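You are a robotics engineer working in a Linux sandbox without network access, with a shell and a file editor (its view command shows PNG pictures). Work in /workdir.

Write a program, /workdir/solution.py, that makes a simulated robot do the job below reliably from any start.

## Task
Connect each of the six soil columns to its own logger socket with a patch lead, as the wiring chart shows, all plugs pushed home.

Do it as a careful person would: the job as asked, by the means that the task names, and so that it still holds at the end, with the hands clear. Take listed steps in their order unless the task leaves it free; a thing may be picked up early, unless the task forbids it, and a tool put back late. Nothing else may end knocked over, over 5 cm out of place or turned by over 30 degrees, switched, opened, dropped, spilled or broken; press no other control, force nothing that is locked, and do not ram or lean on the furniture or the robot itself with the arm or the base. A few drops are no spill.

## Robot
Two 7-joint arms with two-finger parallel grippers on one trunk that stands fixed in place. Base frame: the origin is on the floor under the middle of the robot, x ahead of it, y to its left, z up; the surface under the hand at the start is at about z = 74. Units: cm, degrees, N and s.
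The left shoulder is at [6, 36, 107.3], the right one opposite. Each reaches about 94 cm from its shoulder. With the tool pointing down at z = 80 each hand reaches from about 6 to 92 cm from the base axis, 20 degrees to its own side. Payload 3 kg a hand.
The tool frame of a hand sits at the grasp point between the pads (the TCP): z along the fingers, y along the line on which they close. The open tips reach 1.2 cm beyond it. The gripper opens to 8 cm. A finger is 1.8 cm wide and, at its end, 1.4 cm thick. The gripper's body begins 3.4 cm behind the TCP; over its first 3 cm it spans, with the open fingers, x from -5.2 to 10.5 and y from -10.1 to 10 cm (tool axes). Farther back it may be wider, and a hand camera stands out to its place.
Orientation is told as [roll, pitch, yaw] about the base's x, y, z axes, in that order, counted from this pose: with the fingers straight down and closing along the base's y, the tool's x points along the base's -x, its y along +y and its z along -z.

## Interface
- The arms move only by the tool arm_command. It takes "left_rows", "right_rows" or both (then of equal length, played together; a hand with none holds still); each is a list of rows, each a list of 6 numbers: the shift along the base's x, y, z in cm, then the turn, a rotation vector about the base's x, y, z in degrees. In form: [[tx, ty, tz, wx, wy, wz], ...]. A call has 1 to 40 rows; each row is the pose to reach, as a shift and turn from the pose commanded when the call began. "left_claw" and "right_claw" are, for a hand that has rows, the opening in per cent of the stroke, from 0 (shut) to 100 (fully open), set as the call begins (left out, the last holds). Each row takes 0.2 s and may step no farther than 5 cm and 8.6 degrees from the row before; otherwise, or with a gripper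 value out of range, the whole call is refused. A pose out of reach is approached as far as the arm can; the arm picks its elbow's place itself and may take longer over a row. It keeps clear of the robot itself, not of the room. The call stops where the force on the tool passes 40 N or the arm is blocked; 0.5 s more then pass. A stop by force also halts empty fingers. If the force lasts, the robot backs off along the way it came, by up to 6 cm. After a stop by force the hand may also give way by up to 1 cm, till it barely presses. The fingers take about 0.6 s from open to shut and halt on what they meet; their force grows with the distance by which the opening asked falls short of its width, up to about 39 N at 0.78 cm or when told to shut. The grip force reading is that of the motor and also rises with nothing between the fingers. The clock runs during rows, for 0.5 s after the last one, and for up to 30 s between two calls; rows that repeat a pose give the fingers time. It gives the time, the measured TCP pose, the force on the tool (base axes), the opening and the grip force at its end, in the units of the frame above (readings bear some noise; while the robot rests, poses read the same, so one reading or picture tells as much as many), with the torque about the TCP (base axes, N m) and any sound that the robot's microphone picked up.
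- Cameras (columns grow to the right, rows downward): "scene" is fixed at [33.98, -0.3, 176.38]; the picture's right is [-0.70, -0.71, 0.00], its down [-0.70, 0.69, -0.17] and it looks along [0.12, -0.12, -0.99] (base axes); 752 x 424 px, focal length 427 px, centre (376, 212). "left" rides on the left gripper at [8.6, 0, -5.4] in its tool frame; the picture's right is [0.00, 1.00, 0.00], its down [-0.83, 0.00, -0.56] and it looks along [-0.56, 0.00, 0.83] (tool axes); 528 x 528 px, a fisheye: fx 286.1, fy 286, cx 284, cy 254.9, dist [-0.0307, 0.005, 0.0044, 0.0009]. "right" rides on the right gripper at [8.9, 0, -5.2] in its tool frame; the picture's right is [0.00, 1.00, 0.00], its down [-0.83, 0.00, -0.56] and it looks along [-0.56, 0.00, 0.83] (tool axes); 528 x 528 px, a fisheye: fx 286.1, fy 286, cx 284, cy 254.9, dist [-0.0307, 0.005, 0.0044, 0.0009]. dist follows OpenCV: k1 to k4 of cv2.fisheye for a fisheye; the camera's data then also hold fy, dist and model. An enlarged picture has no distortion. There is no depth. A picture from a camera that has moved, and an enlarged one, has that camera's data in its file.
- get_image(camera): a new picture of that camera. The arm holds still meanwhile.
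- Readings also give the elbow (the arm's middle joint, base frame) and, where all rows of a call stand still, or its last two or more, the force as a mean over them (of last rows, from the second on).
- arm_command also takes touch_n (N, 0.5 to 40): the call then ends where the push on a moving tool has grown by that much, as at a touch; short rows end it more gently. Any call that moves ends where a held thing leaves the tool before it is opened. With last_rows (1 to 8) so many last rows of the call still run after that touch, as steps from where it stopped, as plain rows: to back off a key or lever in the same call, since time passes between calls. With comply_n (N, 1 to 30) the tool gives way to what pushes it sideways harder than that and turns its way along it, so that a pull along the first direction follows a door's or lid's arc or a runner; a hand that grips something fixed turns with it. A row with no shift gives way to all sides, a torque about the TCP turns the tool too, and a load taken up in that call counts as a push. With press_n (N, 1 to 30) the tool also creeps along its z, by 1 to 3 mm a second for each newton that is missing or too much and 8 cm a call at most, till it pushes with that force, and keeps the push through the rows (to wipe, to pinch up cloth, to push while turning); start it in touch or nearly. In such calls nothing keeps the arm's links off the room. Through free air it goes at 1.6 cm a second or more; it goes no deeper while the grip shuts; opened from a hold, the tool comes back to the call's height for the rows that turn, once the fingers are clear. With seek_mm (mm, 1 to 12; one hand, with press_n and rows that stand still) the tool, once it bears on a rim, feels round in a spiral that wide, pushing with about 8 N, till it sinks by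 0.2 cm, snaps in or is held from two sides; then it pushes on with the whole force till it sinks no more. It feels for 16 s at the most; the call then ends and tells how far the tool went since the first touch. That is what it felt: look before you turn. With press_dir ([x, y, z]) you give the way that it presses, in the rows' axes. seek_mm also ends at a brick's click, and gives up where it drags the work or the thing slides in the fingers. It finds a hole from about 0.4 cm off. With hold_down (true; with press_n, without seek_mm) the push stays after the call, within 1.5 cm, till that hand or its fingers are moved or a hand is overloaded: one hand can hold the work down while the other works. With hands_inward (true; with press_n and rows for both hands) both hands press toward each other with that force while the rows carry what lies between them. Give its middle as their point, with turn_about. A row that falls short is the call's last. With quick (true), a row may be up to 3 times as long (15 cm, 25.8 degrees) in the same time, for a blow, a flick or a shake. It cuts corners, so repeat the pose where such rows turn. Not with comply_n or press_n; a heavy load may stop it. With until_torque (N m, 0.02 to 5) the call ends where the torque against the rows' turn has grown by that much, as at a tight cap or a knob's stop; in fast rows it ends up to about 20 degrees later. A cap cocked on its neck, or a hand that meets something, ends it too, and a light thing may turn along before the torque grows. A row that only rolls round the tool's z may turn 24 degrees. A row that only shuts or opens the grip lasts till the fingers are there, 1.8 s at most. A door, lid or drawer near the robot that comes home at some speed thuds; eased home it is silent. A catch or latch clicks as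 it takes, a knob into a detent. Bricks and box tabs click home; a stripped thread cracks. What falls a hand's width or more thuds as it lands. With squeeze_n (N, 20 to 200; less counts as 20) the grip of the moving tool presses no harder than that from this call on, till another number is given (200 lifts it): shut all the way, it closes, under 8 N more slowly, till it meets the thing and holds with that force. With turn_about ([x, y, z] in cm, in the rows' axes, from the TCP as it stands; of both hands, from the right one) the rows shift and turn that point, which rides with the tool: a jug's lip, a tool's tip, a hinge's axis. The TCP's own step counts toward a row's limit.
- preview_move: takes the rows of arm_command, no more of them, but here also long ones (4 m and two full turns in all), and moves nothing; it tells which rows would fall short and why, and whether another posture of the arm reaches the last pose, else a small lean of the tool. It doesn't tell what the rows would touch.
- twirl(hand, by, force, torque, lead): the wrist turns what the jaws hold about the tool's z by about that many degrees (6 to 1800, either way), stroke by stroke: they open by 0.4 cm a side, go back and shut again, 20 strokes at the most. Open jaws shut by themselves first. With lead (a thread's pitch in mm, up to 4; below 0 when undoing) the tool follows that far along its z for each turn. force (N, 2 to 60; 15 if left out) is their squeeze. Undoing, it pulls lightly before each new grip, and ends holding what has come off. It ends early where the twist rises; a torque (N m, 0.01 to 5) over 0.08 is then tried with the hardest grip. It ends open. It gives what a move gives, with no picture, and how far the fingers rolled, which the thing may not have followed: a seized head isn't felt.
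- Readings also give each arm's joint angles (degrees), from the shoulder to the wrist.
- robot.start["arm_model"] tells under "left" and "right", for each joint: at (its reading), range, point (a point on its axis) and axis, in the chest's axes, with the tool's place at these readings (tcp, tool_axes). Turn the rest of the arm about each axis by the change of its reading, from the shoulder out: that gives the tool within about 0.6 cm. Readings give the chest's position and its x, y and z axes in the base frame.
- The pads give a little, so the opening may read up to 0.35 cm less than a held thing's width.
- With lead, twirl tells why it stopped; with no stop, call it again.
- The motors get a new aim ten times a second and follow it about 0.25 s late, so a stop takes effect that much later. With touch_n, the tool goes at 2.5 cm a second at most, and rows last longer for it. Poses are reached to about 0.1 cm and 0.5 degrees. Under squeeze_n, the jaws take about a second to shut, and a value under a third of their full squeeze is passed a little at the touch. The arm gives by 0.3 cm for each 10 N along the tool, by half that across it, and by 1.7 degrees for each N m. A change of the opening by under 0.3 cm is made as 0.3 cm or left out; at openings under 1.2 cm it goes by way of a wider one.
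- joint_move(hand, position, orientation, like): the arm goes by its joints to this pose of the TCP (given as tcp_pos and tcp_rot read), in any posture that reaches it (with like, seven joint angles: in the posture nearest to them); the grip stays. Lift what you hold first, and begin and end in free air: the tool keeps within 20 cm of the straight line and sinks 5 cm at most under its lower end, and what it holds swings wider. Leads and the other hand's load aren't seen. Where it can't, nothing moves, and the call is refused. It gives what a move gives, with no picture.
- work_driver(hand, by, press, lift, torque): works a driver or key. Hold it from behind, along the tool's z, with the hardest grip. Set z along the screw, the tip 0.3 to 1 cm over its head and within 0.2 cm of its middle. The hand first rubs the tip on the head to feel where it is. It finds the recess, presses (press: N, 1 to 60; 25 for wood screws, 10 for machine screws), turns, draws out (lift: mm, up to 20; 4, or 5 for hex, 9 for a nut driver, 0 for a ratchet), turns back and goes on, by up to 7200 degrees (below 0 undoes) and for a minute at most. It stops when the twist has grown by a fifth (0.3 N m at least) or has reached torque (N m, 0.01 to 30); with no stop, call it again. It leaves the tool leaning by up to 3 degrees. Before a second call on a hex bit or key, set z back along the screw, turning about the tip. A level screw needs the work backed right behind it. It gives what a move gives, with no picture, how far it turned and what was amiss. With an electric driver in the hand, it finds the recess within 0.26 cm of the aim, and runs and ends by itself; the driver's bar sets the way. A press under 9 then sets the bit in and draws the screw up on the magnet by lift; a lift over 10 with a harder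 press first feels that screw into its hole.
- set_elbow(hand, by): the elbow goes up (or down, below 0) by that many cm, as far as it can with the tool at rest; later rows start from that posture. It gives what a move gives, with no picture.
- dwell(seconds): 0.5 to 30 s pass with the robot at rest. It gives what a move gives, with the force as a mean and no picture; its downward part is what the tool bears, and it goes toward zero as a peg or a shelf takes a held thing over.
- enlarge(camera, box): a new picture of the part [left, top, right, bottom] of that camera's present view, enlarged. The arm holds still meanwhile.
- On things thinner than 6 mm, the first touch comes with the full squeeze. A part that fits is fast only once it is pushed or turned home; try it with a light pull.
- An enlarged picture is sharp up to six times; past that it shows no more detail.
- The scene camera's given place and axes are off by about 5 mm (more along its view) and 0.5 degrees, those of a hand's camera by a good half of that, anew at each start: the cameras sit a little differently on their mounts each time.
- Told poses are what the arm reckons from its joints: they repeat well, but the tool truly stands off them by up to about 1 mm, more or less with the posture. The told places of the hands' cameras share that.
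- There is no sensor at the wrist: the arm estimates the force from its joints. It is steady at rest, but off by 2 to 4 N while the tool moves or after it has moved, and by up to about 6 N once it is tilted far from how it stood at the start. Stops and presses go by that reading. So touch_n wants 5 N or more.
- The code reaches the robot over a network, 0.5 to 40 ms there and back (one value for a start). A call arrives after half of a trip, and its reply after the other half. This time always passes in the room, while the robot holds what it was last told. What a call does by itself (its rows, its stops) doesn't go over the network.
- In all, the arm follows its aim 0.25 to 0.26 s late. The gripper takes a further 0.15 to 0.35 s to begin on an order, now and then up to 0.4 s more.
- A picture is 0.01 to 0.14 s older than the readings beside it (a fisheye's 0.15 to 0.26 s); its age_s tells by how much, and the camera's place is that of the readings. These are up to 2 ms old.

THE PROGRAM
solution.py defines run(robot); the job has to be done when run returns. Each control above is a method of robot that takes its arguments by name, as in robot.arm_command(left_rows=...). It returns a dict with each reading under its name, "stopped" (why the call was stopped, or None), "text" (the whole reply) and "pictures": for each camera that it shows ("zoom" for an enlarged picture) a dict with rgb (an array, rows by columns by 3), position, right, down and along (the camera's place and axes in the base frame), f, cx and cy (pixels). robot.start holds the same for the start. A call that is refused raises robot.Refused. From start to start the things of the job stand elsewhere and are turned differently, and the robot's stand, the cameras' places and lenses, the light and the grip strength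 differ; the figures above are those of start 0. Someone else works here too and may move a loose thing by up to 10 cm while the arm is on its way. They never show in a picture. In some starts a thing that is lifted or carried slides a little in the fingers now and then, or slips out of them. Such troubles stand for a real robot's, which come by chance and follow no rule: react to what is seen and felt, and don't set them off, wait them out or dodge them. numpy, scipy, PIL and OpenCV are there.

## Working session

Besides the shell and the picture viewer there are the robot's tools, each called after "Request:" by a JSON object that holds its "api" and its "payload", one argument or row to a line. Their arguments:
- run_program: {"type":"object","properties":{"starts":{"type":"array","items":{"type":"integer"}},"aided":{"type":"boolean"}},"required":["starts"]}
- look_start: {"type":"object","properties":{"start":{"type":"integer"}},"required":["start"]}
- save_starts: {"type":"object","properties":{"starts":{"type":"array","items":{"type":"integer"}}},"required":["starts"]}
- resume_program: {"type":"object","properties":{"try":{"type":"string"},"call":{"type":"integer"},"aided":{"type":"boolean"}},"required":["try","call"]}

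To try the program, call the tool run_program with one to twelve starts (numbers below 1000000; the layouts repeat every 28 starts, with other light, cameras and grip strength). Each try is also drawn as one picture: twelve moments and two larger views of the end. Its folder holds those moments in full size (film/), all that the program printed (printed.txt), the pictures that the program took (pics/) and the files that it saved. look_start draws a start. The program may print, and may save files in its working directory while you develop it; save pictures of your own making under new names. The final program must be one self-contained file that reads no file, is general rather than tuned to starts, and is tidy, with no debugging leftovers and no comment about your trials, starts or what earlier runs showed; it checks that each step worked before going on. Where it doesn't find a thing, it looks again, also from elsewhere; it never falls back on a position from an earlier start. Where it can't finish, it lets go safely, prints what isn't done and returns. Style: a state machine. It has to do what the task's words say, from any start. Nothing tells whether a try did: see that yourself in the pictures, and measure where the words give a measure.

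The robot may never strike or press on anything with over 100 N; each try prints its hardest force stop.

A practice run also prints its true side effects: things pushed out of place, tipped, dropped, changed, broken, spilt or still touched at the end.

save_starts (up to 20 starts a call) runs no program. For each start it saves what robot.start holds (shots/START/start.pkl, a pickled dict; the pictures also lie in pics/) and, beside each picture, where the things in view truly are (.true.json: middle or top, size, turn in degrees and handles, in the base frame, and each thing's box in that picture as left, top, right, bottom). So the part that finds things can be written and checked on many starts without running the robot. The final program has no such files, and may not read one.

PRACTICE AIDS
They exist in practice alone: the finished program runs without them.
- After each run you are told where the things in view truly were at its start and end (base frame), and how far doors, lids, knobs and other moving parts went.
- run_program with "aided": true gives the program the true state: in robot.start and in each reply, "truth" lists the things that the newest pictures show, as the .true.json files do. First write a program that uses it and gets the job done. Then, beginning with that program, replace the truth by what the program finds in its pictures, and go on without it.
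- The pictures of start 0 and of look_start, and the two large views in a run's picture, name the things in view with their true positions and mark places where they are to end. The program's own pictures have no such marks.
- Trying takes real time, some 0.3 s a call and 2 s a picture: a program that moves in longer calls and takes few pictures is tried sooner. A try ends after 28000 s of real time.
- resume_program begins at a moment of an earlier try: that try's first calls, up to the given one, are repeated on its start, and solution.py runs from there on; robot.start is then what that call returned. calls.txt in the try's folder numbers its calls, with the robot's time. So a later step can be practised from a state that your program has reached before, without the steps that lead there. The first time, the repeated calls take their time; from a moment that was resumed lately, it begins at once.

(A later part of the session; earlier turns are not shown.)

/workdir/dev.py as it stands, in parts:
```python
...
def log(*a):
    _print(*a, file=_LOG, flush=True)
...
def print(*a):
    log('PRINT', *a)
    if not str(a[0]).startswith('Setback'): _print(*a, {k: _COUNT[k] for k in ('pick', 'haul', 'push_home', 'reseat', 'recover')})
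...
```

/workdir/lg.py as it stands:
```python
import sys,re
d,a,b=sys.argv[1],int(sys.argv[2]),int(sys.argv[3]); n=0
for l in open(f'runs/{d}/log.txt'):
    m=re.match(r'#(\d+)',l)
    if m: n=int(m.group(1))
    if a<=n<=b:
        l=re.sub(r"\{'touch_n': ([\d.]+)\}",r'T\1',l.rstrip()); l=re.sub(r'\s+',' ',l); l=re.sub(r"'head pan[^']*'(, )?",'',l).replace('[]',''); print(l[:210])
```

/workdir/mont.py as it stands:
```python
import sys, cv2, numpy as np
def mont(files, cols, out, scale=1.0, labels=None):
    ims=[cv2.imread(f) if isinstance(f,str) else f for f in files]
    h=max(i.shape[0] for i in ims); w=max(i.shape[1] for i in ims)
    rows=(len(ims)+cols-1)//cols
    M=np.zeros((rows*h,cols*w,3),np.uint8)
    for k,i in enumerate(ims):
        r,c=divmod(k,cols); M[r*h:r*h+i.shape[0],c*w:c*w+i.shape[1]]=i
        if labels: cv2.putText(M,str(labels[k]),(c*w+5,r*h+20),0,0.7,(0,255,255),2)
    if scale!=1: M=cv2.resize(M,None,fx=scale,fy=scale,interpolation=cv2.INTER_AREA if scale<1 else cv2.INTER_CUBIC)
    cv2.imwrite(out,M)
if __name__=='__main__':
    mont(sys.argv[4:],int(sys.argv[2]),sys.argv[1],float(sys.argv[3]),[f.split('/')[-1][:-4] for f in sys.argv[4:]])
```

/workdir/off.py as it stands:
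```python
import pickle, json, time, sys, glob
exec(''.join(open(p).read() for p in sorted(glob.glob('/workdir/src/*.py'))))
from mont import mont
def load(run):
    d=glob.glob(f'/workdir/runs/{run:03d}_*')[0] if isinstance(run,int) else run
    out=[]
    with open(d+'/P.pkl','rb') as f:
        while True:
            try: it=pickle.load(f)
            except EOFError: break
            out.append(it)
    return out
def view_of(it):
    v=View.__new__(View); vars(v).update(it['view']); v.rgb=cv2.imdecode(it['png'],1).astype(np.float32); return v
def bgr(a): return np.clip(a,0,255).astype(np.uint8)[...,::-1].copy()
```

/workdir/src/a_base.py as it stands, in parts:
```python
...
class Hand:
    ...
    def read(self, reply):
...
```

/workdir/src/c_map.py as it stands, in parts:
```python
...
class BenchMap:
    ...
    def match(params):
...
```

```bash
cd /workdir && python3 lg.py 017_start64 155 172; grep -n "shortfall" runs/017_start64/log.txt; ls runs/017_start64; cat runs/017_start64/printed.txt | tail -30
```

```text
#155 t395 l grasp<pick n9 T7.0 -> [53.67 6.52 75.91] y-72.7 t21.8 F [-1.1 0.6 0.4] gap 2.28
#156 t397 l set_gap<grasp<pick n6 gap>0.0 -> [53.67 6.53 75.91] y-72.7 t21.8 F [-1. 0.6 0.4] gap 1.1
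#157 t399 l hover<pick n4 T10.0 -> [53.64 6.51 79.95] y-72.7 t21.8 F [-1. 0.4 -2. ] gap 1.1
#158 pic l snagged_finger<pick
 snagged_finger 0
== carry red socket 7 plug ([-22.8, 2.72, 0.6], -73.00, 0.90)
#159 t414 l carry n15 T10.0 -> [69.59 29.55 83.49] y-0.3 t22.1 F [-1.5 0.4 -1. ] gap 1.1
== insert red socket 7 plug ([-22.8, 2.72, 0.6], -73.00, 0.90)
#160 t417 l insert n5 T10.0 -> [71.1 29.47 79.58] y0.1 t22.0 F [-2.5 0.7 0.5] gap 1.1
#161 pic l insert
 fit_plug ([0.01, -0.1, 0.39], 0.60)
#162 t419 l insert n4 T10.0 -> [72.74 29.47 79.67] y-0.2 t21.9 F [-3.1 0.2 -0.1] gap 1.1
#163 t424 l insert n5 {'press_n': 29.0, 'press_dir': [0.9999996729334631, -0.000808784870539565, 0.0], 'seek_mm': 6} -> [74.82 29.52 79.87] y0.0 t19.9 F [-4.8 1.2 1.8] gap 1.1 stopped in row 5 (left hand): it s
== push_home red socket 7 plug ([-22.8, 2.72, 0.6], -73.00, 0.90)
#164 t426 l push_home n8 -> [74.83 29.51 79.89] y0.1 t19.4 F [-25.1 1.6 6. ] gap 1.1
#165 t427 l push_home n3 -> [74.82 29.51 79.87] y0.1 t19.7 F [-8.1 1.5 2.2] gap 1.1
== release red socket 7 plug ([-22.8, 2.72, 0.6], -73.00, 0.90)
#166 t430 l set_gap<let_go<release n6 gap>2.3 -> [74.81 29.51 79.86] y0.0 t19.9 F [-0.2 0.4 0.6] gap 2.28
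#167 t433 l hover<let_go<release n4 T10.0 -> [75. 29.5 86.46] y0.0 t19.9 F [-1.9 0.8 -1.2] gap 2.28
#168 pic l snagged_finger<let_go<release
 snagged_finger 0
#169 t435 l shortfall<inspect<release n5 -> [72.1 29.5 91.98] y0.0 t-0.2 F [-0.7 -0.8 -1.8] gap 2.28
#170 pic l shortfall<inspect<release
 shortfall 0.43
== survey red socket 0 plug ([-22.8, 2.72, 0.6], -73.00, 0.90)
#171 t438 l retire<overview<survey n11 -> [63. 5.32 99.99] y-0.3 t-15.0 F [-2.3 0.4 -1.2] gap 2.28
#172 pic l overview<survey
 loose_plugs (([50.46, 5.05, 74.6], -85.00, 0.87, 0.00))
 is_covered False
 is_hemmed_in False
== pick red socket 0 plug ([-26.6, 2.02, 0.6], -85.00, 0.87)
96:#63 t168 l shortfall<inspect<release n7   -> [72.04 20.96 92.  ] y0.1 t0.1 F [-0.9 -0.1 -0.1] gap 2.32    
97:#64 pic l shortfall<inspect<release
98:   shortfall 0.33
131:#84 t220 l shortfall<inspect<release n8   -> [72.04 -2.58 91.99] y-0.2 t0.3 F [-0.4  0.8  1. ] gap 2.32    
132:#85 pic l shortfall<inspect<release
133:   shortfall 0.28
201:#124 t318 l shortfall<inspect<release n8   -> [72.11 38.08 92.01] y-0.2 t-0.1 F [-0.7  0.4 -0.3] gap 2.28    
202:#125 pic l shortfall<inspect<release
203:   shortfall 0.28
237:#146 t379 l shortfall<inspect<release n5   -> [72.02  5.07 91.81] y0.1 t-0.3 F [-0.4  4.2 -4.2] gap 2.36    
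238:#147 pic l shortfall<inspect<release
239:#148 t381 l shortfall<inspect<release n5   -> [73.06  8.57 92.07] y-0.5 t0.1 F [-1.  -0.5 -3.7] gap 2.28    
240:#149 pic l shortfall<inspect<release
241:   shortfall 0.23
275:#169 t435 l shortfall<inspect<release n5   -> [72.1  29.5  91.98] y0.0 t-0.2 F [-0.7 -0.8 -1.8] gap 2.28    
276:#170 pic l shortfall<inspect<release
277:   shortfall 0.43
310:#190 t485 l shortfall<inspect<release n8   -> [72.11 12.26 91.95] y-0.0 t0.2 F [-0.7  0.7 -0.7] gap 2.28    
311:#191 pic l shortfall<inspect<release
312:   shortfall 0.33
348:#213 t543 r shortfall<inspect<release n5   -> [ 72.12 -14.96  92.02] y0.2 t-0.0 F [ 0.  -0.1 -0.7] gap 2.28    
349:#214 pic r shortfall<inspect<release
350:   shortfall 0.33
385:#236 t601 l shortfall<inspect<release n18   -> [71.98  8.53 92.  ] y-0.3 t0.1 F [-2.4  0.9 -0.1] gap 2.28    
386:#237 pic l shortfall<inspect<release
387:   shortfall 0.28
449:#277 t736 r shortfall<inspect<release n5   -> [ 71.95 -31.98  92.03] y-0.1 t0.2 F [-0.6  0.7 -1.9] gap 2.28    
450:#278 pic r shortfall<inspect<release
451:   shortfall 0.28
484:#298 t784 r shortfall<inspect<release n5   -> [72.1   1.19 92.05] y-0.1 t-0.2 F [-0.5  0.4 -0.2] gap 2.28    
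485:#299 pic r shortfall<inspect<release
486:   shortfall 0.33
556:#340 t880 r shortfall<inspect<release n5   -> [ 72.02 -23.51  92.04] y-0.2 t0.3 F [-1.9  0.5 -2. ] gap 2.28    
557:#341 pic r shortfall<inspect<release
558:   shortfall 0.28
591:#361 t923 r shortfall<inspect<release n5   -> [72.11 -6.24 91.99] y0.3 t0.1 F [-0.5  0.  -0.6] gap 2.28    
592:#362 pic r shortfall<inspect<release
593:   shortfall 0.38
595:#363 t926 r shortfall<inspect<check_all n11   -> [ 71.99 -32.05  92.02] y-0.0 t0.1 F [ 0.2 -0.4 -1. ] gap 2.28    
596:#364 pic r shortfall<inspect<check_all
597:   shortfall 0.28
598:#365 t928 r shortfall<inspect<check_all n7   -> [ 72.05 -23.49  92.01] y-0.1 t-0.4 F [-2.7  0.  -0.1] gap 2.28    
599:#366 pic r shortfall<inspect<check_all
600:   shortfall 0.28
601:#367 t931 r shortfall<inspect<check_all n7   -> [ 72.04 -14.93  91.98] y-0.2 t0.1 F [-1.8  0.9 -0.6] gap 2.28    
602:#368 pic r shortfall<inspect<check_all
603:   shortfall 0.33
604:#369 t933 r shortfall<inspect<check_all n7   -> [72.05 -6.24 92.01] y-0.2 t0.1 F [-1.2 -0.1 -1.1] gap 2.28    
605:#370 pic r shortfall<inspect<check_all
606:   shortfall 0.33
607:#371 t935 r shortfall<inspect<check_all n6   -> [72.04  1.15 91.97] y0.2 t0.1 F [-0.3 -0.6  0.2] gap 2.28    
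608:#372 pic r shortfall<inspect<check_all
609:   shortfall 0.33
612:#375 t947 l shortfall<inspect<check_all n20   -> [71.97 -2.59 91.93] y-0.3 t-0.0 F [-0.6  1.5 -0.1] gap 2.28    
613:#376 pic l shortfall<inspect<check_all
614:   shortfall 0.33
615:#377 t949 l shortfall<inspect<check_all n6   -> [72.11  4.88 92.1 ] y0.2 t-0.0 F [-1.1  0.3 -0.4] gap 2.28    
616:#378 pic l shortfall<inspect<check_all
617:   shortfall 0.28
618:#379 t951 l shortfall<inspect<check_all n5   -> [72.07  8.52 91.99] y0.2 t-0.0 F [-0.6 -0.7 -0.6] gap 2.28    
619:#380 pic l shortfall<inspect<check_all
620:   shortfall 0.33
621:#381 t953 l shortfall<inspect<check_all n5   -> [72.06 12.27 92.02] y-0.3 t-0.0 F [-2.2 -0.1 -0.5] gap 2.28    
622:#382 pic l shortfall<inspect<check_all
623:   shortfall 0.28
624:#383 t955 l shortfall<inspect<check_all n7   -> [72.12 21.02 91.98] y-0.3 t-0.0 F [-1.9 -0.2 -0.4] gap 2.28    
625:#384 pic l shortfall<inspect<check_all
626:   shortfall 0.38
627:#385 t957 l shortfall<inspect<check_all n7   -> [71.99 29.48 91.98] y0.1 t-0.0 F [-1.4  0.9 -0.2] gap 2.28    
628:#386 pic l shortfall<inspect<check_all
629:   shortfall 0.48
630:#387 t960 l shortfall<inspect<check_all n7   -> [72.14 37.99 91.96] y0.1 t-0.0 F [-1.7 -0.7 -1. ] gap 2.28    
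631:#388 pic l shortfall<inspect<check_all
632:   shortfall 0.33
P.pkl
calls.txt
film
film.png
log.txt
pics
printed.txt
solution.py
All six columns are connected. {'pick': 14, 'haul': 2, 'push_home': 12, 'reseat': 0, 'recover': 2}
```

```bash
cd /workdir && grep -n "^#163\|^#164\|^#165" runs/017_start64/log.txt; echo; grep -h "push_home\|insert n5 {'press" runs/017_start64/log.txt | grep "^#" | sed 's/{.press_n[^}]*}//' | cut -c1-330; sed -n 160,168p runs/017_start64/calls.txt
```

```text
266:#163 t424 l insert n5 {'press_n': 29.0, 'press_dir': [0.9999996729334631, -0.000808784870539565, 0.0], 'seek_mm': 6}  -> [74.82 29.52 79.87] y0.0 t19.9 F [-4.8  1.2  1.8] gap 1.1 stopped in row 5 (left hand): it sank and bears again, or is held from ['the left tool went since the first touch: [1.24, 0.02, 0.19]', 'heard: snap'] SNAP 
268:#164 t426 l push_home n8   -> [74.83 29.51 79.89] y0.1 t19.4 F [-25.1   1.6   6. ] gap 1.1    
269:#165 t427 l push_home n3   -> [74.82 29.51 79.87] y0.1 t19.7 F [-8.1  1.5  2.2] gap 1.1    

#57 t157 l insert n5   -> [75.05 21.   79.74] y0.3 t14.5 F [-4.3  0.4  1.6] gap 1.1 stopped in row 5 (left hand): it sank and bears again, or is held from ['the left tool went since the first touch: [0.93, -0.03, 0.05]', 'heard: snap'] SNAP 
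#58 t159 l push_home n8   -> [75.07 20.99 79.74] y0.3 t13.9 F [-25.1   2.    5.5] gap 1.1    
#59 t160 l push_home n3   -> [75.07 20.99 79.73] y0.3 t14.1 F [-8.7  1.1  1.4] gap 1.1    
#78 t209 l insert n5   -> [75.09 -2.56 79.54] y-0.4 t20.9 F [-1.   0.3 -0.4] gap 1.1 stopped in row 5 (left hand): it sank and bears again, or is held from ['the left tool went since the first touch: [0.59, 0.0, 0.06]', 'heard: snap'] SNAP 
#79 t211 l push_home n8   -> [75.09 -2.57 79.55] y-0.4 t20.6 F [-24.9   6.6   4.8] gap 1.1    
#80 t212 l push_home n3   -> [75.09 -2.56 79.54] y-0.4 t20.8 F [-4.9  1.3  0.8] gap 1.1    
#118 t307 l insert n5   -> [74.97 38.01 79.53] y0.1 t21.0 F [-7.1  1.4  1.8] gap 1.1 stopped in row 5 (left hand): it sank and bears again, or is held from ['the left tool went since the first touch: [1.33, 0.05, 0.16]', 'heard: snap'] SNAP 
#119 t309 l push_home n8   -> [74.97 38.01 79.53] y0.1 t20.9 F [-28.1   0.    6.4] gap 1.1    
#120 t310 l push_home n3   -> [74.97 38.   79.53] y0.1 t21.0 F [-6.8  1.2  2.1] gap 1.1    
#140 t368 l insert n5   -> [74.87  4.82 79.57] y0.2 t19.7 F [-7.1  2.7  1. ] gap 1.1 stopped in row 5 (left hand): it sank and bears again, or is held from ['the left tool went since the first touch: [1.05, -0.04, 0.1]', 'heard: snap'] SNAP 
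#141 t370 l push_home n8   -> [74.87  4.81 79.57] y0.0 t19.5 F [-26.9   6.7   4.5] gap 1.1    
#142 t371 l push_home n3   -> [74.87  4.81 79.56] y0.2 t19.7 F [-6.3  2.5  0.2] gap 1.1    
#163 t424 l insert n5   -> [74.82 29.52 79.87] y0.0 t19.9 F [-4.8  1.2  1.8] gap 1.1 stopped in row 5 (left hand): it sank and bears again, or is held from ['the left tool went since the first touch: [1.24, 0.02, 0.19]', 'heard: snap'] SNAP 
#164 t426 l push_home n8   -> [74.83 29.51 79.89] y0.1 t19.4 F [-25.1   1.6   6. ] gap 1.1    
#165 t427 l push_home n3   -> [74.82 29.51 79.87] y0.1 t19.7 F [-8.1  1.5  2.2] gap 1.1    
#184 t473 l insert n5   -> [74.99 12.26 79.52] y-0.1 t21.2 F [-7.2  1.9  2.6] gap 1.1 stopped in row 5 (left hand): it sank and bears again, or is held from ['the left tool went since the first touch: [1.32, -0.06, 0.14]', 'heard: snap'] SNAP 
#185 t475 l push_home n8   -> [74.99 12.26 79.53] y-0.1 t21.0 F [-26.8   4.6   6.2] gap 1.1    
#186 t477 l push_home n3   -> [74.99 12.26 79.52] y0.0 t21.2 F [-6.8  1.6  2.1] gap 1.1    
#207 t532 r insert n5   -> [ 74.69 -14.97  79.54] y0.3 t20.9 F [-1.4  0.   1.3] gap 1.1 stopped in row 5 (right hand): it sank and bears again, or is held fro ['the right tool went since the first touch: [0.94, -0.03, 0.06]', 'heard: snap'] SNAP 
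#208 t534 r push_home n8   -> [ 74.7  -14.96  79.55] y0.4 t20.6 F [-25.4  -3.6   7.1] gap 1.1    
#209 t535 r push_home n3   -> [ 74.7  -14.97  79.54] y0.3 t20.7 F [-4.5  0.2  1. ] gap 1.1    
#228 t580 r insert n5   -> [74.73  8.57 79.52] y-0.3 t20.8 F [-5.6 -0.4  2.3] gap 1.1 stopped in row 5 (right hand): it sank and bears again, or is held fro ['the right tool went since the first touch: [0.97, -0.01, 0.06]', 'heard: snap'] SNAP 
#229 t582 r push_home n8   -> [74.74  8.59 79.53] y-0.2 t20.5 F [-29.6  -8.2   7.1] gap 1.1    
#230 t583 r push_home n3   -> [74.73  8.58 79.53] y-0.2 t20.6 F [-7.2 -0.2  1.3] gap 1.1    
#271 t726 r insert n5   -> [ 74.58 -31.98  80.01] y0.1 t15.3 F [-2.3 -0.7 -0.8] gap 1.06 stopped in row 5 (right hand): it sank and bears again, or is held fro ['the right tool went since the first touch: [0.95, 0.01, 0.04]', 'heard: snap'] SNAP 
#272 t728 r push_home n8   -> [ 74.6  -31.98  80.02] y0.1 t14.7 F [-24.   -1.8   4.4] gap 1.06    
#273 t729 r push_home n3   -> [ 74.59 -31.98  79.99] y0.1 t15.2 F [-4.8 -0.5 -0.2] gap 1.06    
#292 t773 r insert n5   -> [74.68  1.2  79.58] y0.0 t21.0 F [-2.4 -0.2 -0.4] gap 1.1 stopped in row 5 (right hand): it sank and bears again, or is held fro ['the right tool went since the first touch: [1.3, 0.01, 0.13]', 'heard: snap'] SNAP 
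#293 t776 r push_home n8   -> [74.68  1.21 79.59] y0.1 t20.8 F [-24.5  -6.4   4.1] gap 1.1    
#294 t777 r push_home n3   -> [74.68  1.21 79.58] y0.0 t20.9 F [-4.2 -0.8 -0.1] gap 1.1    
#334 t870 r insert n5   -> [ 74.75 -23.48  79.61] y-0.2 t20.0 F [-2.6 -0.6  0.9] gap 1.1 stopped in row 5 (right hand): it sank and bears again, or is held fro ['the right tool went since the first touch: [0.93, 0.01, 0.06]', 'heard: snap'] SNAP 
#335 t872 r push_home n8   -> [ 74.76 -23.48  79.61] y-0.2 t19.6 F [-25.1  -3.1   6.4] gap 1.1    
#336 t873 r push_home n3   -> [ 74.75 -23.48  79.61] y-0.2 t19.7 F [-5.1 -0.5  0.7] gap 1.1    
#355 t912 r insert n5   -> [74.64 -6.19 79.48] y0.2 t21.0 F [-0.5  0.1 -1.6] gap 1.1 stopped in row 5 (right hand): it sank and bears again, or is held fro ['the right tool went since the first touch: [1.28, -0.01, 0.12]', 'heard: snap'] SNAP 
#356 t915 r push_home n8   -> [74.64 -6.19 79.49] y0.2 t20.8 F [-26.8  -5.7   5.5] gap 1.1    
#357 t916 r push_home n3   -> [74.64 -6.19 79.48] y0.2 t20.9 F [-4.7 -0.3 -0.2] gap 1.1    
160 416.9 s arm_command
161 416.9 s enlarge
162 418.7 s arm_command
163 423.7 s arm_command
164 425.8 s arm_command
165 426.9 s arm_command
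166 429.5 s arm_command
167 433.1 s arm_command
168 433.1 s get_image
```

```bash
cd /workdir && cat sh2.py; python3 - <<'E'
import re,glob,numpy as np
allv=[]
for d in sorted(glob.glob('runs/01[5-7]_*')):
    try: L=open(d+'/log.txt').read().split('\n')
    except: continue
    r=[];n=None
    for i,l in enumerate(L):
        m=re.match(r'#(\d+) pic (.) shortfall<inspect<check_all',l)
        if m:
            m2=re.match(r'\s+shortfall (-?[\d.]+)',L[i+1])
            if m2: r.append((int(m.group(1)),m.group(2),float(m2.group(1))))
    if len(r)<12: continue
    r=r[-12:]
    out=[]
    for h in 'lr':
        x=np.array([a[2] for a in r if a[1]==h]); 
        if len(x)==0: continue
        med=np.median(x)
        out+=[(a[0],h,round(a[2]-med,2)) for a in r if a[1]==h]
        allv+=list(x-med)
    print(d,np.round(np.median([a[2] for a in r]),2),[o for o in out if abs(o[2])>0.11])
print(np.histogram(allv,np.arange(-0.325,0.4,0.05)))
E
```

```text
from off import *
# sh2.py cols scale RUN:n,n,n RUN:n ... (upper part of the overviews)
ims=[];names=[]
for a in sys.argv[3:]:
    r,ns=a.split(':'); P={p['n']:p for p in load('runs/'+r)}
    for n in map(int,ns.split(',')):
        n=max(k for k in P if k<=n); im=bgr(view_of(P[n]).rgb)
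        ims.append(cv2.resize(im[20:440] if im.shape[0]==528 else im,(528,420))); names.append(f'{r[-2:]}:{n}')
mont(ims,int(sys.argv[1]),'v/a.png',float(sys.argv[2]),names)
runs/015_start30 0.0 [(353, 'r', np.float64(0.15))]
runs/015_start36 0.06 [(421, 'l', np.float64(-0.15)), (427, 'l', np.float64(0.45))]
runs/015_start39 0.18 []
runs/015_start40 0.03 [(464, 'r', np.float64(-0.15))]
runs/016_start42 0.11 [(381, 'r', np.float64(-0.15))]
runs/016_start44 0.18 [(370, 'r', np.float64(-0.15))]
runs/016_start45 0.11 [(408, 'r', np.float64(-0.15))]
runs/016_start46 0.11 []
runs/016_start47 0.11 []
runs/016_start48 0.26 [(525, 'r', np.float64(-0.15))]
runs/016_start49 0.13 []
runs/016_start51 0.08 [(450, 'l', np.float64(-0.12))]
runs/017_start54 0.23 []
runs/017_start55 0.16 []
runs/017_start56 0.18 [(509, 'l', np.float64(0.15))]
runs/017_start57 0.16 []
runs/017_start58 0.18 []
runs/017_start59 0.33 [(338, 'r', np.float64(-0.12)), (352, 'r', np.float64(0.12))]
runs/017_start60 0.28 []
runs/017_start62 0.26 [(333, 'l', np.float64(-0.15)), (335, 'l', np.float64(-0.15)), (357, 'r', np.float64(0.15))]
runs/017_start63 -0.07 [(363, 'l', np.float64(0.25)), (373, 'l', np.float64(-0.15))]
runs/017_start64 0.33 [(386, 'l', np.float64(0.15))]
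runs/017_start65 0.31 []
(array([  0,   0,   0,   9,  15,  38, 132,  54,  21,   5,   0,   1,   0,
         0]), array([-0.325, -0.275, -0.225, -0.175, -0.125, -0.075, -0.025,  0.025,
        0.075,  0.125,  0.175,  0.225,  0.275,  0.325,  0.375]))
```

```bash
cd /workdir && python3 sh2.py 3 1.0 017_start64:384,386,388
```

```text
(no output)
```

View /workdir/v/a.png

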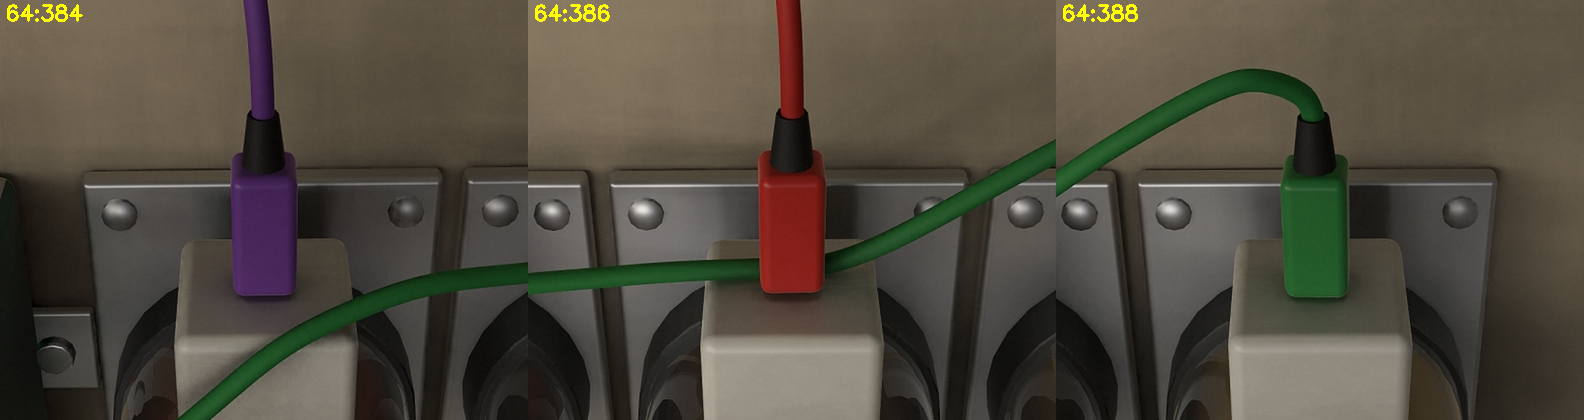

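```bash
cd /workdir && python3 sh2.py 3 1.0 017_start64:128,147,151,161,170,172; python3 lg.py 017_start64 128 151
```

```text
#128 pic l overview<survey
 loose_plugs (([71.99, 38.49, 74.6], -24.00, 0.68, 0.00))
 is_covered False
 is_hemmed_in False
== pick green socket 2 plug ([-5.1, 35.48, 0.6], -24.00, 0.68)
#129 t327 l pick n12 gap>2.3 -> [71.92 38.43 82.55] y-24.5 t21.8 F [ 0. 1.4 -1.4] gap 2.28
#130 pic l close_map<pick
 loose_plugs (([72.29, 38.29, 74.6], -26.00, 0.82, 0.00))
#131 t332 l grasp<pick n4 -> [71.54 38.75 78.57] y-25.5 t22.2 F [-0.4 0.2 -0.8] gap 2.28
#132 t335 l grasp<pick n8 T7.0 -> [71.42 38.73 75.57] y-26.4 t21.8 F [-2.4 0.4 -1.9] gap 2.28
#133 t337 l set_gap<grasp<pick n6 gap>0.0 -> [71.42 38.73 75.57] y-26.4 t21.8 F [-2.3 0.3 -1.8] gap 1.1
#134 t339 l hover<pick n4 T10.0 -> [71.33 38.74 78.78] y-26.3 t21.3 F [-0.8 0.6 -1.9] gap 1.1 stopped in row 3 (left hand): the force on the tool changed by as much
#135 pic l snagged_finger<pick
 snagged_finger 0
== carry green socket 2 plug ([-5.1, 35.48, 0.6], -24.00, 0.68)
#136 t359 l carry n15 T10.0 -> [69.51 4.88 83.56] y0.2 t22.0 F [-1.3 0.9 0.2] gap 1.1
== insert green socket 2 plug ([-5.1, 35.48, 0.6], -24.00, 0.68)
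#137 t361 l insert n5 T10.0 -> [71.11 4.81 79.5 ] y-0.3 t22.0 F [-2.1 0.4 -0.1] gap 1.1
#138 pic l insert
 fit_plug ([0.12, 0.18, 0.45], 0.48)
#139 t363 l insert n4 T10.0 -> [72.59 4.84 79.41] y-0.4 t22.0 F [-3.3 0.7 -1.1] gap 1.1
#140 t368 l insert n5 {'press_n': 29.0, 'press_dir': [0.9999996729334631, -0.000808784870539565, 0.0], 'seek_mm': 6} -> [74.87 4.82 79.57] y0.2 t19.7 F [-7.1 2.7 1. ] gap 1.1 stopped in row 5 (left hand): it sa
== push_home green socket 2 plug ([-5.1, 35.48, 0.6], -24.00, 0.68)
#141 t370 l push_home n8 -> [74.87 4.81 79.57] y0.0 t19.5 F [-26.9 6.7 4.5] gap 1.1
#142 t371 l push_home n3 -> [74.87 4.81 79.56] y0.2 t19.7 F [-6.3 2.5 0.2] gap 1.1
== release green socket 2 plug ([-5.1, 35.48, 0.6], -24.00, 0.68)
#143 t374 l set_gap<let_go<release n6 gap>2.3 -> [74.87 4.82 79.56] y0.2 t19.7 F [-1.4 1.3 -2. ] gap 2.28
#144 t378 l hover<let_go<release n4 T10.0 -> [75.01 4.81 86.35] y0.3 t19.7 F [-2.9 0.6 -1.4] gap 2.32
#145 pic l snagged_finger<let_go<release
 snagged_finger 0
#146 t379 l shortfall<inspect<release n5 -> [72.02 5.07 91.81] y0.1 t-0.3 F [-0.4 4.2 -4.2] gap 2.36
#147 pic l shortfall<inspect<release
#148 t381 l shortfall<inspect<release n5 -> [73.06 8.57 92.07] y-0.5 t0.1 F [-1. -0.5 -3.7] gap 2.28
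#149 pic l shortfall<inspect<release
 shortfall 0.23
== survey red socket 7 plug ([-5.1, 35.48, 0.6], -24.00, 0.68)
#150 t384 l retire<overview<survey n8 -> [ 63.1 11.95 100.13] y0.1 t-14.9 F [-0.4 0.8 -0.4] gap 2.28
#151 pic l overview<survey
 loose_plugs (([54.26, 5.74, 74.6], -73.00, 0.90, 0.00), ([50.46, 4.95, 74.6], -78.00, 0.84, 0.00))
 is_covered False
 is_covered False
 is_hemmed_in False
== pick red socket 7 plug ([-22.8, 2.72, 0.6], -73.00, 0.90)
```

View /workdir/v/a.png

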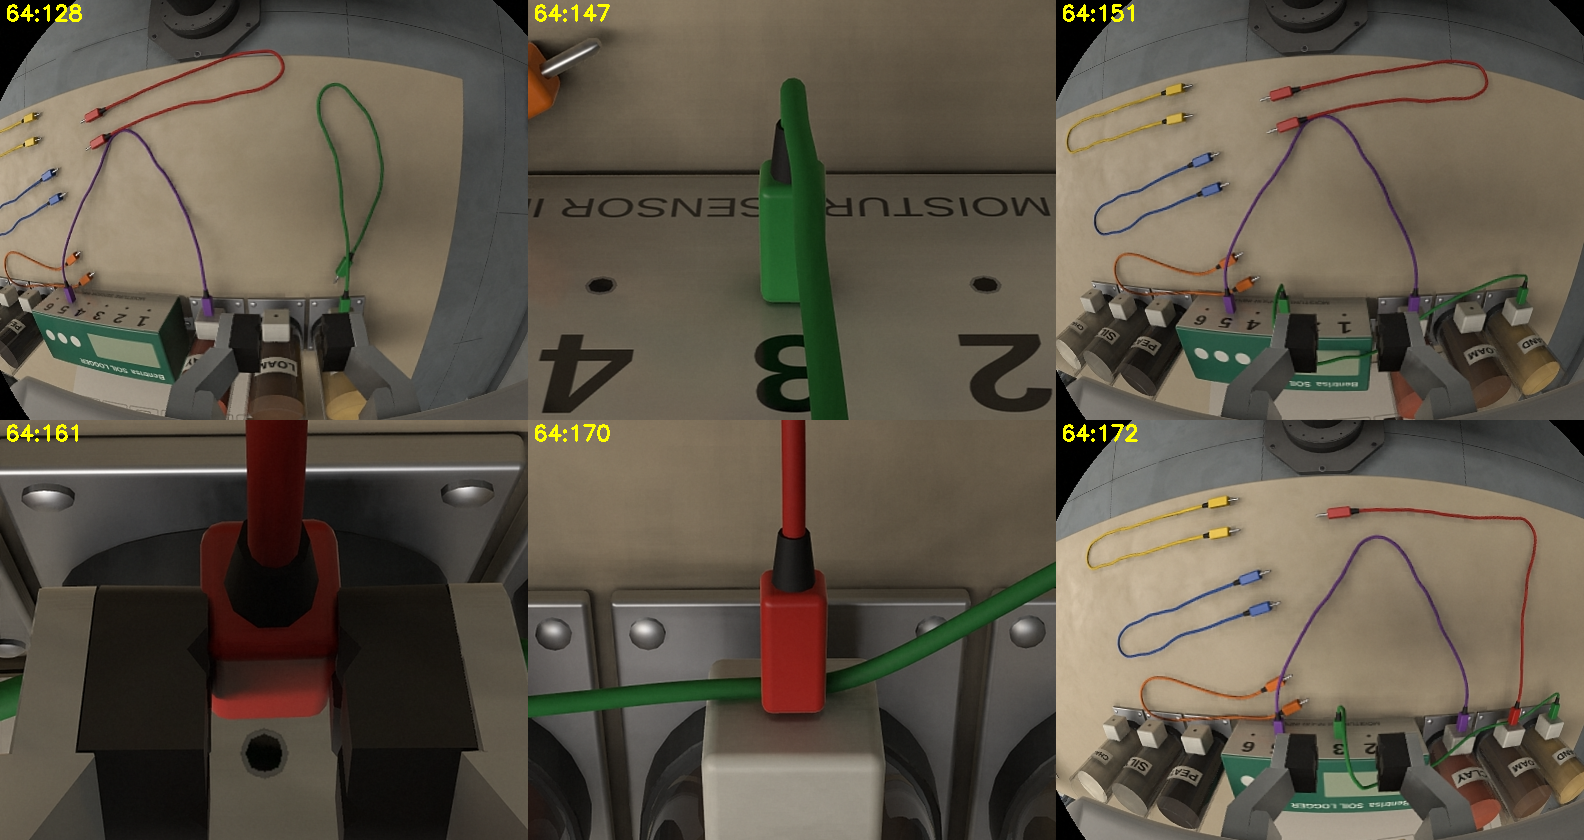

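```bash
cd /workdir && python3 st.py 017_start55 017_start56; python3 sh2.py 3 1.0 017_start55:169,186,366 017_start64:301,318 017_start56:223; cat t19.py off.py
```

```text
##### 017_start55

@28 haul pu8 [66,-16,-111°] [62,-14,-110°]  l L28 h0.2
@43 pick pu8 (-15,18,-138°,.87) ff ok
@65 pick pu4 (-17,14,-98°,.86) f ok
@88 pick gr6 (-18,5,-73°,.90) fC !!93 the fingers met something on the way down
@100 pick gr6 (-18,5,-72°,.89) fC !!104 the fingers met something on the way down
@111 haul gr6 [49,-12,-73°] [46,-13,-84°] fC l L26 h0.3
@126 pick gr6 (-15,20,-79°,.87) ff ok
@147 pick gr2 (-26,18,-76°,.85) f ok
@169 pick re7 (-22,9,-81°,.82) ff !!178 the left hand did not get to [59.5  9.4 83.5]
@188 haul re7 [54,-4,-33°] [39,-6,-89°] ff l L26 h0.2
@204 pick re7 (-19,14,-98°,.93) ff ok
@225 pick re0 (-26,16,-89°,.91) f ok
@248 pick bl9 (-16,-12,73°,.67) ff ok
@270 pick bl1 (-20,-10,73°,.69) f ok
@292 haul or11 [59,-26,89°] [63,-26,93°]  r L27 h0.2
@306 pick or11 (-24,0,109°,.80) f ok
@329 haul or3 [53,-15,89°]  r L5 h0.5
@344 pick or3 (-21,2,116°,.84) f ok
@366 pick ye10 (-22,-7,69°,.73) ff !!374 the right hand did not get to [ 59.5 -43.6  83.5]
@382 pick ye10 (-27,-7,79°,.73) ff ok
@404 pick ye5 (-17,-10,65°,.79) f ok
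##### 017_start56

@28 pick gr8 (-14,6,-85°,.86) ff ok
@50 pick gr4 (-18,2,-67°,.89) f ok
@76 haul pu6 [64,-6,-82°] [60,-6,-81°]  l L27 h0.2
@91 pick pu6 (-16,16,-108°,.79) ff ok
@112 pick pu2 (-25,18,-93°,.85) f ok
@135 pick re7 (-24,3,-97°,.85) ff ok
@156 pick re0 (-28,8,-90°,.78) f ok
@179 pick bl9 (-16,-10,62°,.73) ff ok
@201 pick bl1 (-20,-8,64°,.75) f ok
@223 haul or11 [59,-27,117°] [63,-25,115°]  r L26 h0.3
@237 pick or11 (-20,2,154°,.84) fC !!249 the orange plug has turned in the fingers
@258 pick or11 (-21,-4,101°,.79) ff ok
@281 pick or3 (-9,-38,24°,.74) f !!291 the orange plug has turned in the fingers
@301 haul or3 [54,-14,77°]  r L5 h1.7
@316 pick or3 (-17,-8,82°,.79) f !!326 the orange plug has turned in the fingers
@334 pick or3 (-12,-3,67°,.70) f ok
@360 haul ye10 [42,-28,35°] [40,-26,49°] CC r L5 h0.7 !!366 the fingers met something on the way down
@372 haul ye10 [42,-28,33°] [40,-26,47°] CC r L5 h0.8 !!378 the fingers met something on the way down
@384 haul ye10 [42,-28,33°] [40,-26,45°] CC r L5 h0.5 !!390 the fingers met something on the way down
@397 haul ye10 [42,-28,33°] [40,-26,44°] CC r L5 h0.7 !!403 the fingers met something on the way down
@409 haul ye10 [42,-28,33°] [40,-26,43°] CC r L6 h0.3 !!415 the fingers met something on the way down
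@422 haul ye10 [42,-28,33°] [41,-26,45°] CC r L6 h0.2 !!428 the fingers met something on the way down
@435 haul ye10 [42,-28,33°] [40,-26,43°] CC r L6 h0.5
@450 pick ye10 (-17,-8,72°,.79) ff ok
@472 pick ye5 (-25,-9,86°,.81) f ok
from t15 import *
import re
class FakeRobot:
    start=pickle.load(open('shots/0/start.pkl','rb')); Refused=KeyError
def job_of(p):
    j=Job(FakeRobot); n=p['note']; j.rig=Rig(*n['rig']); j.colour=n['colour']; j.socket=n['socket']; j.plugged=dict(n['plugged'])
    j.hand=j.hands[p['hand']=='right']; j.bench=bench_of(p)
    j.loose=j.loose_plugs(j.bench)[:2-len(j.tethers())]; j.loose.sort(key=lambda plug:-j.rig.flat(plug.xyz).real)
    return j
def draw(j):
    b=j.bench; im=bgr(b.view.colours(b.points)*1.2); t=time.time()
    px=lambda x:tuple(np.round((j.rig.local(x)[:2]-b.corner)/b.cell)[::-1].astype(int).tolist())
    try:
        j.hauls=1; hand,grip,gap,spot,tr=j.choose_cable_grip(); j.hand=hand; j.bad_spots.append(spot.xyz)
        for s in (-1,1):
            c=[grip.xyz+x*heading(grip.yaw)+s*(gap/2+y)*heading(grip.yaw+90) for x,y in ((-.9,0),(.9,0),(.9,1.4),(-.9,1.4))]
            cv2.polylines(im,[np.array([px(x) for x in c])],True,(255,255,255),1)
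        s,e=j.choose_laying(grip,spot,tr)
        cv2.arrowedLine(im,px(e.xyz),px(s.xyz),(0,0,0),2); txt=f'{hand.name[0]} L{spot.length:.0f} t{grip.tilt:.0f} turn{s.yaw-grip.yaw:.0f} h{s.xyz[2]-74:.0f}'
    except Setback as x: txt=str(x)
    o=np.zeros((334,721,3),np.uint8); o[:im.shape[0],:im.shape[1]]=im
    return o[::-1,::-1].copy(),txt+f' {time.time()-t:.1f}s'
if __name__=='__main__':
    ims=[];names=[]
    for d in sys.argv[2:]:
        P={p['n']:p for p in load('runs/'+d)}; ns=[]
        for l in open(f'runs/{d}/log.txt'):
            m=re.match(r'#(\d+) pic . overview',l)
            if m: n=int(m.group(1))
            if l.startswith('== haul'): ns.append(n)
        for n in ns[:int(sys.argv[1])]:
            j=job_of(P[n]); im,txt=draw(j); ims.append(im); names.append(f'{d[-2:]}:{n} {j.colour[:2]}{j.socket} {txt}')
    mont(ims,3,'v/a.png',0.75,names)
import pickle, json, time, sys, glob
exec(''.join(open(p).read() for p in sorted(glob.glob('/workdir/src/*.py'))))
from mont import mont
def load(run):
    d=glob.glob(f'/workdir/runs/{run:03d}_*')[0] if isinstance(run,int) else run
    out=[]
    with open(d+'/P.pkl','rb') as f:
        while True:
            try: it=pickle.load(f)
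            except EOFError: break
            out.append(it)
    return out
def view_of(it):
    v=View.__new__(View); vars(v).update(it['view']); v.rgb=cv2.imdecode(it['png'],1).astype(np.float32); return v
def bgr(a): return np.clip(a,0,255).astype(np.uint8)[...,::-1].copy()
```

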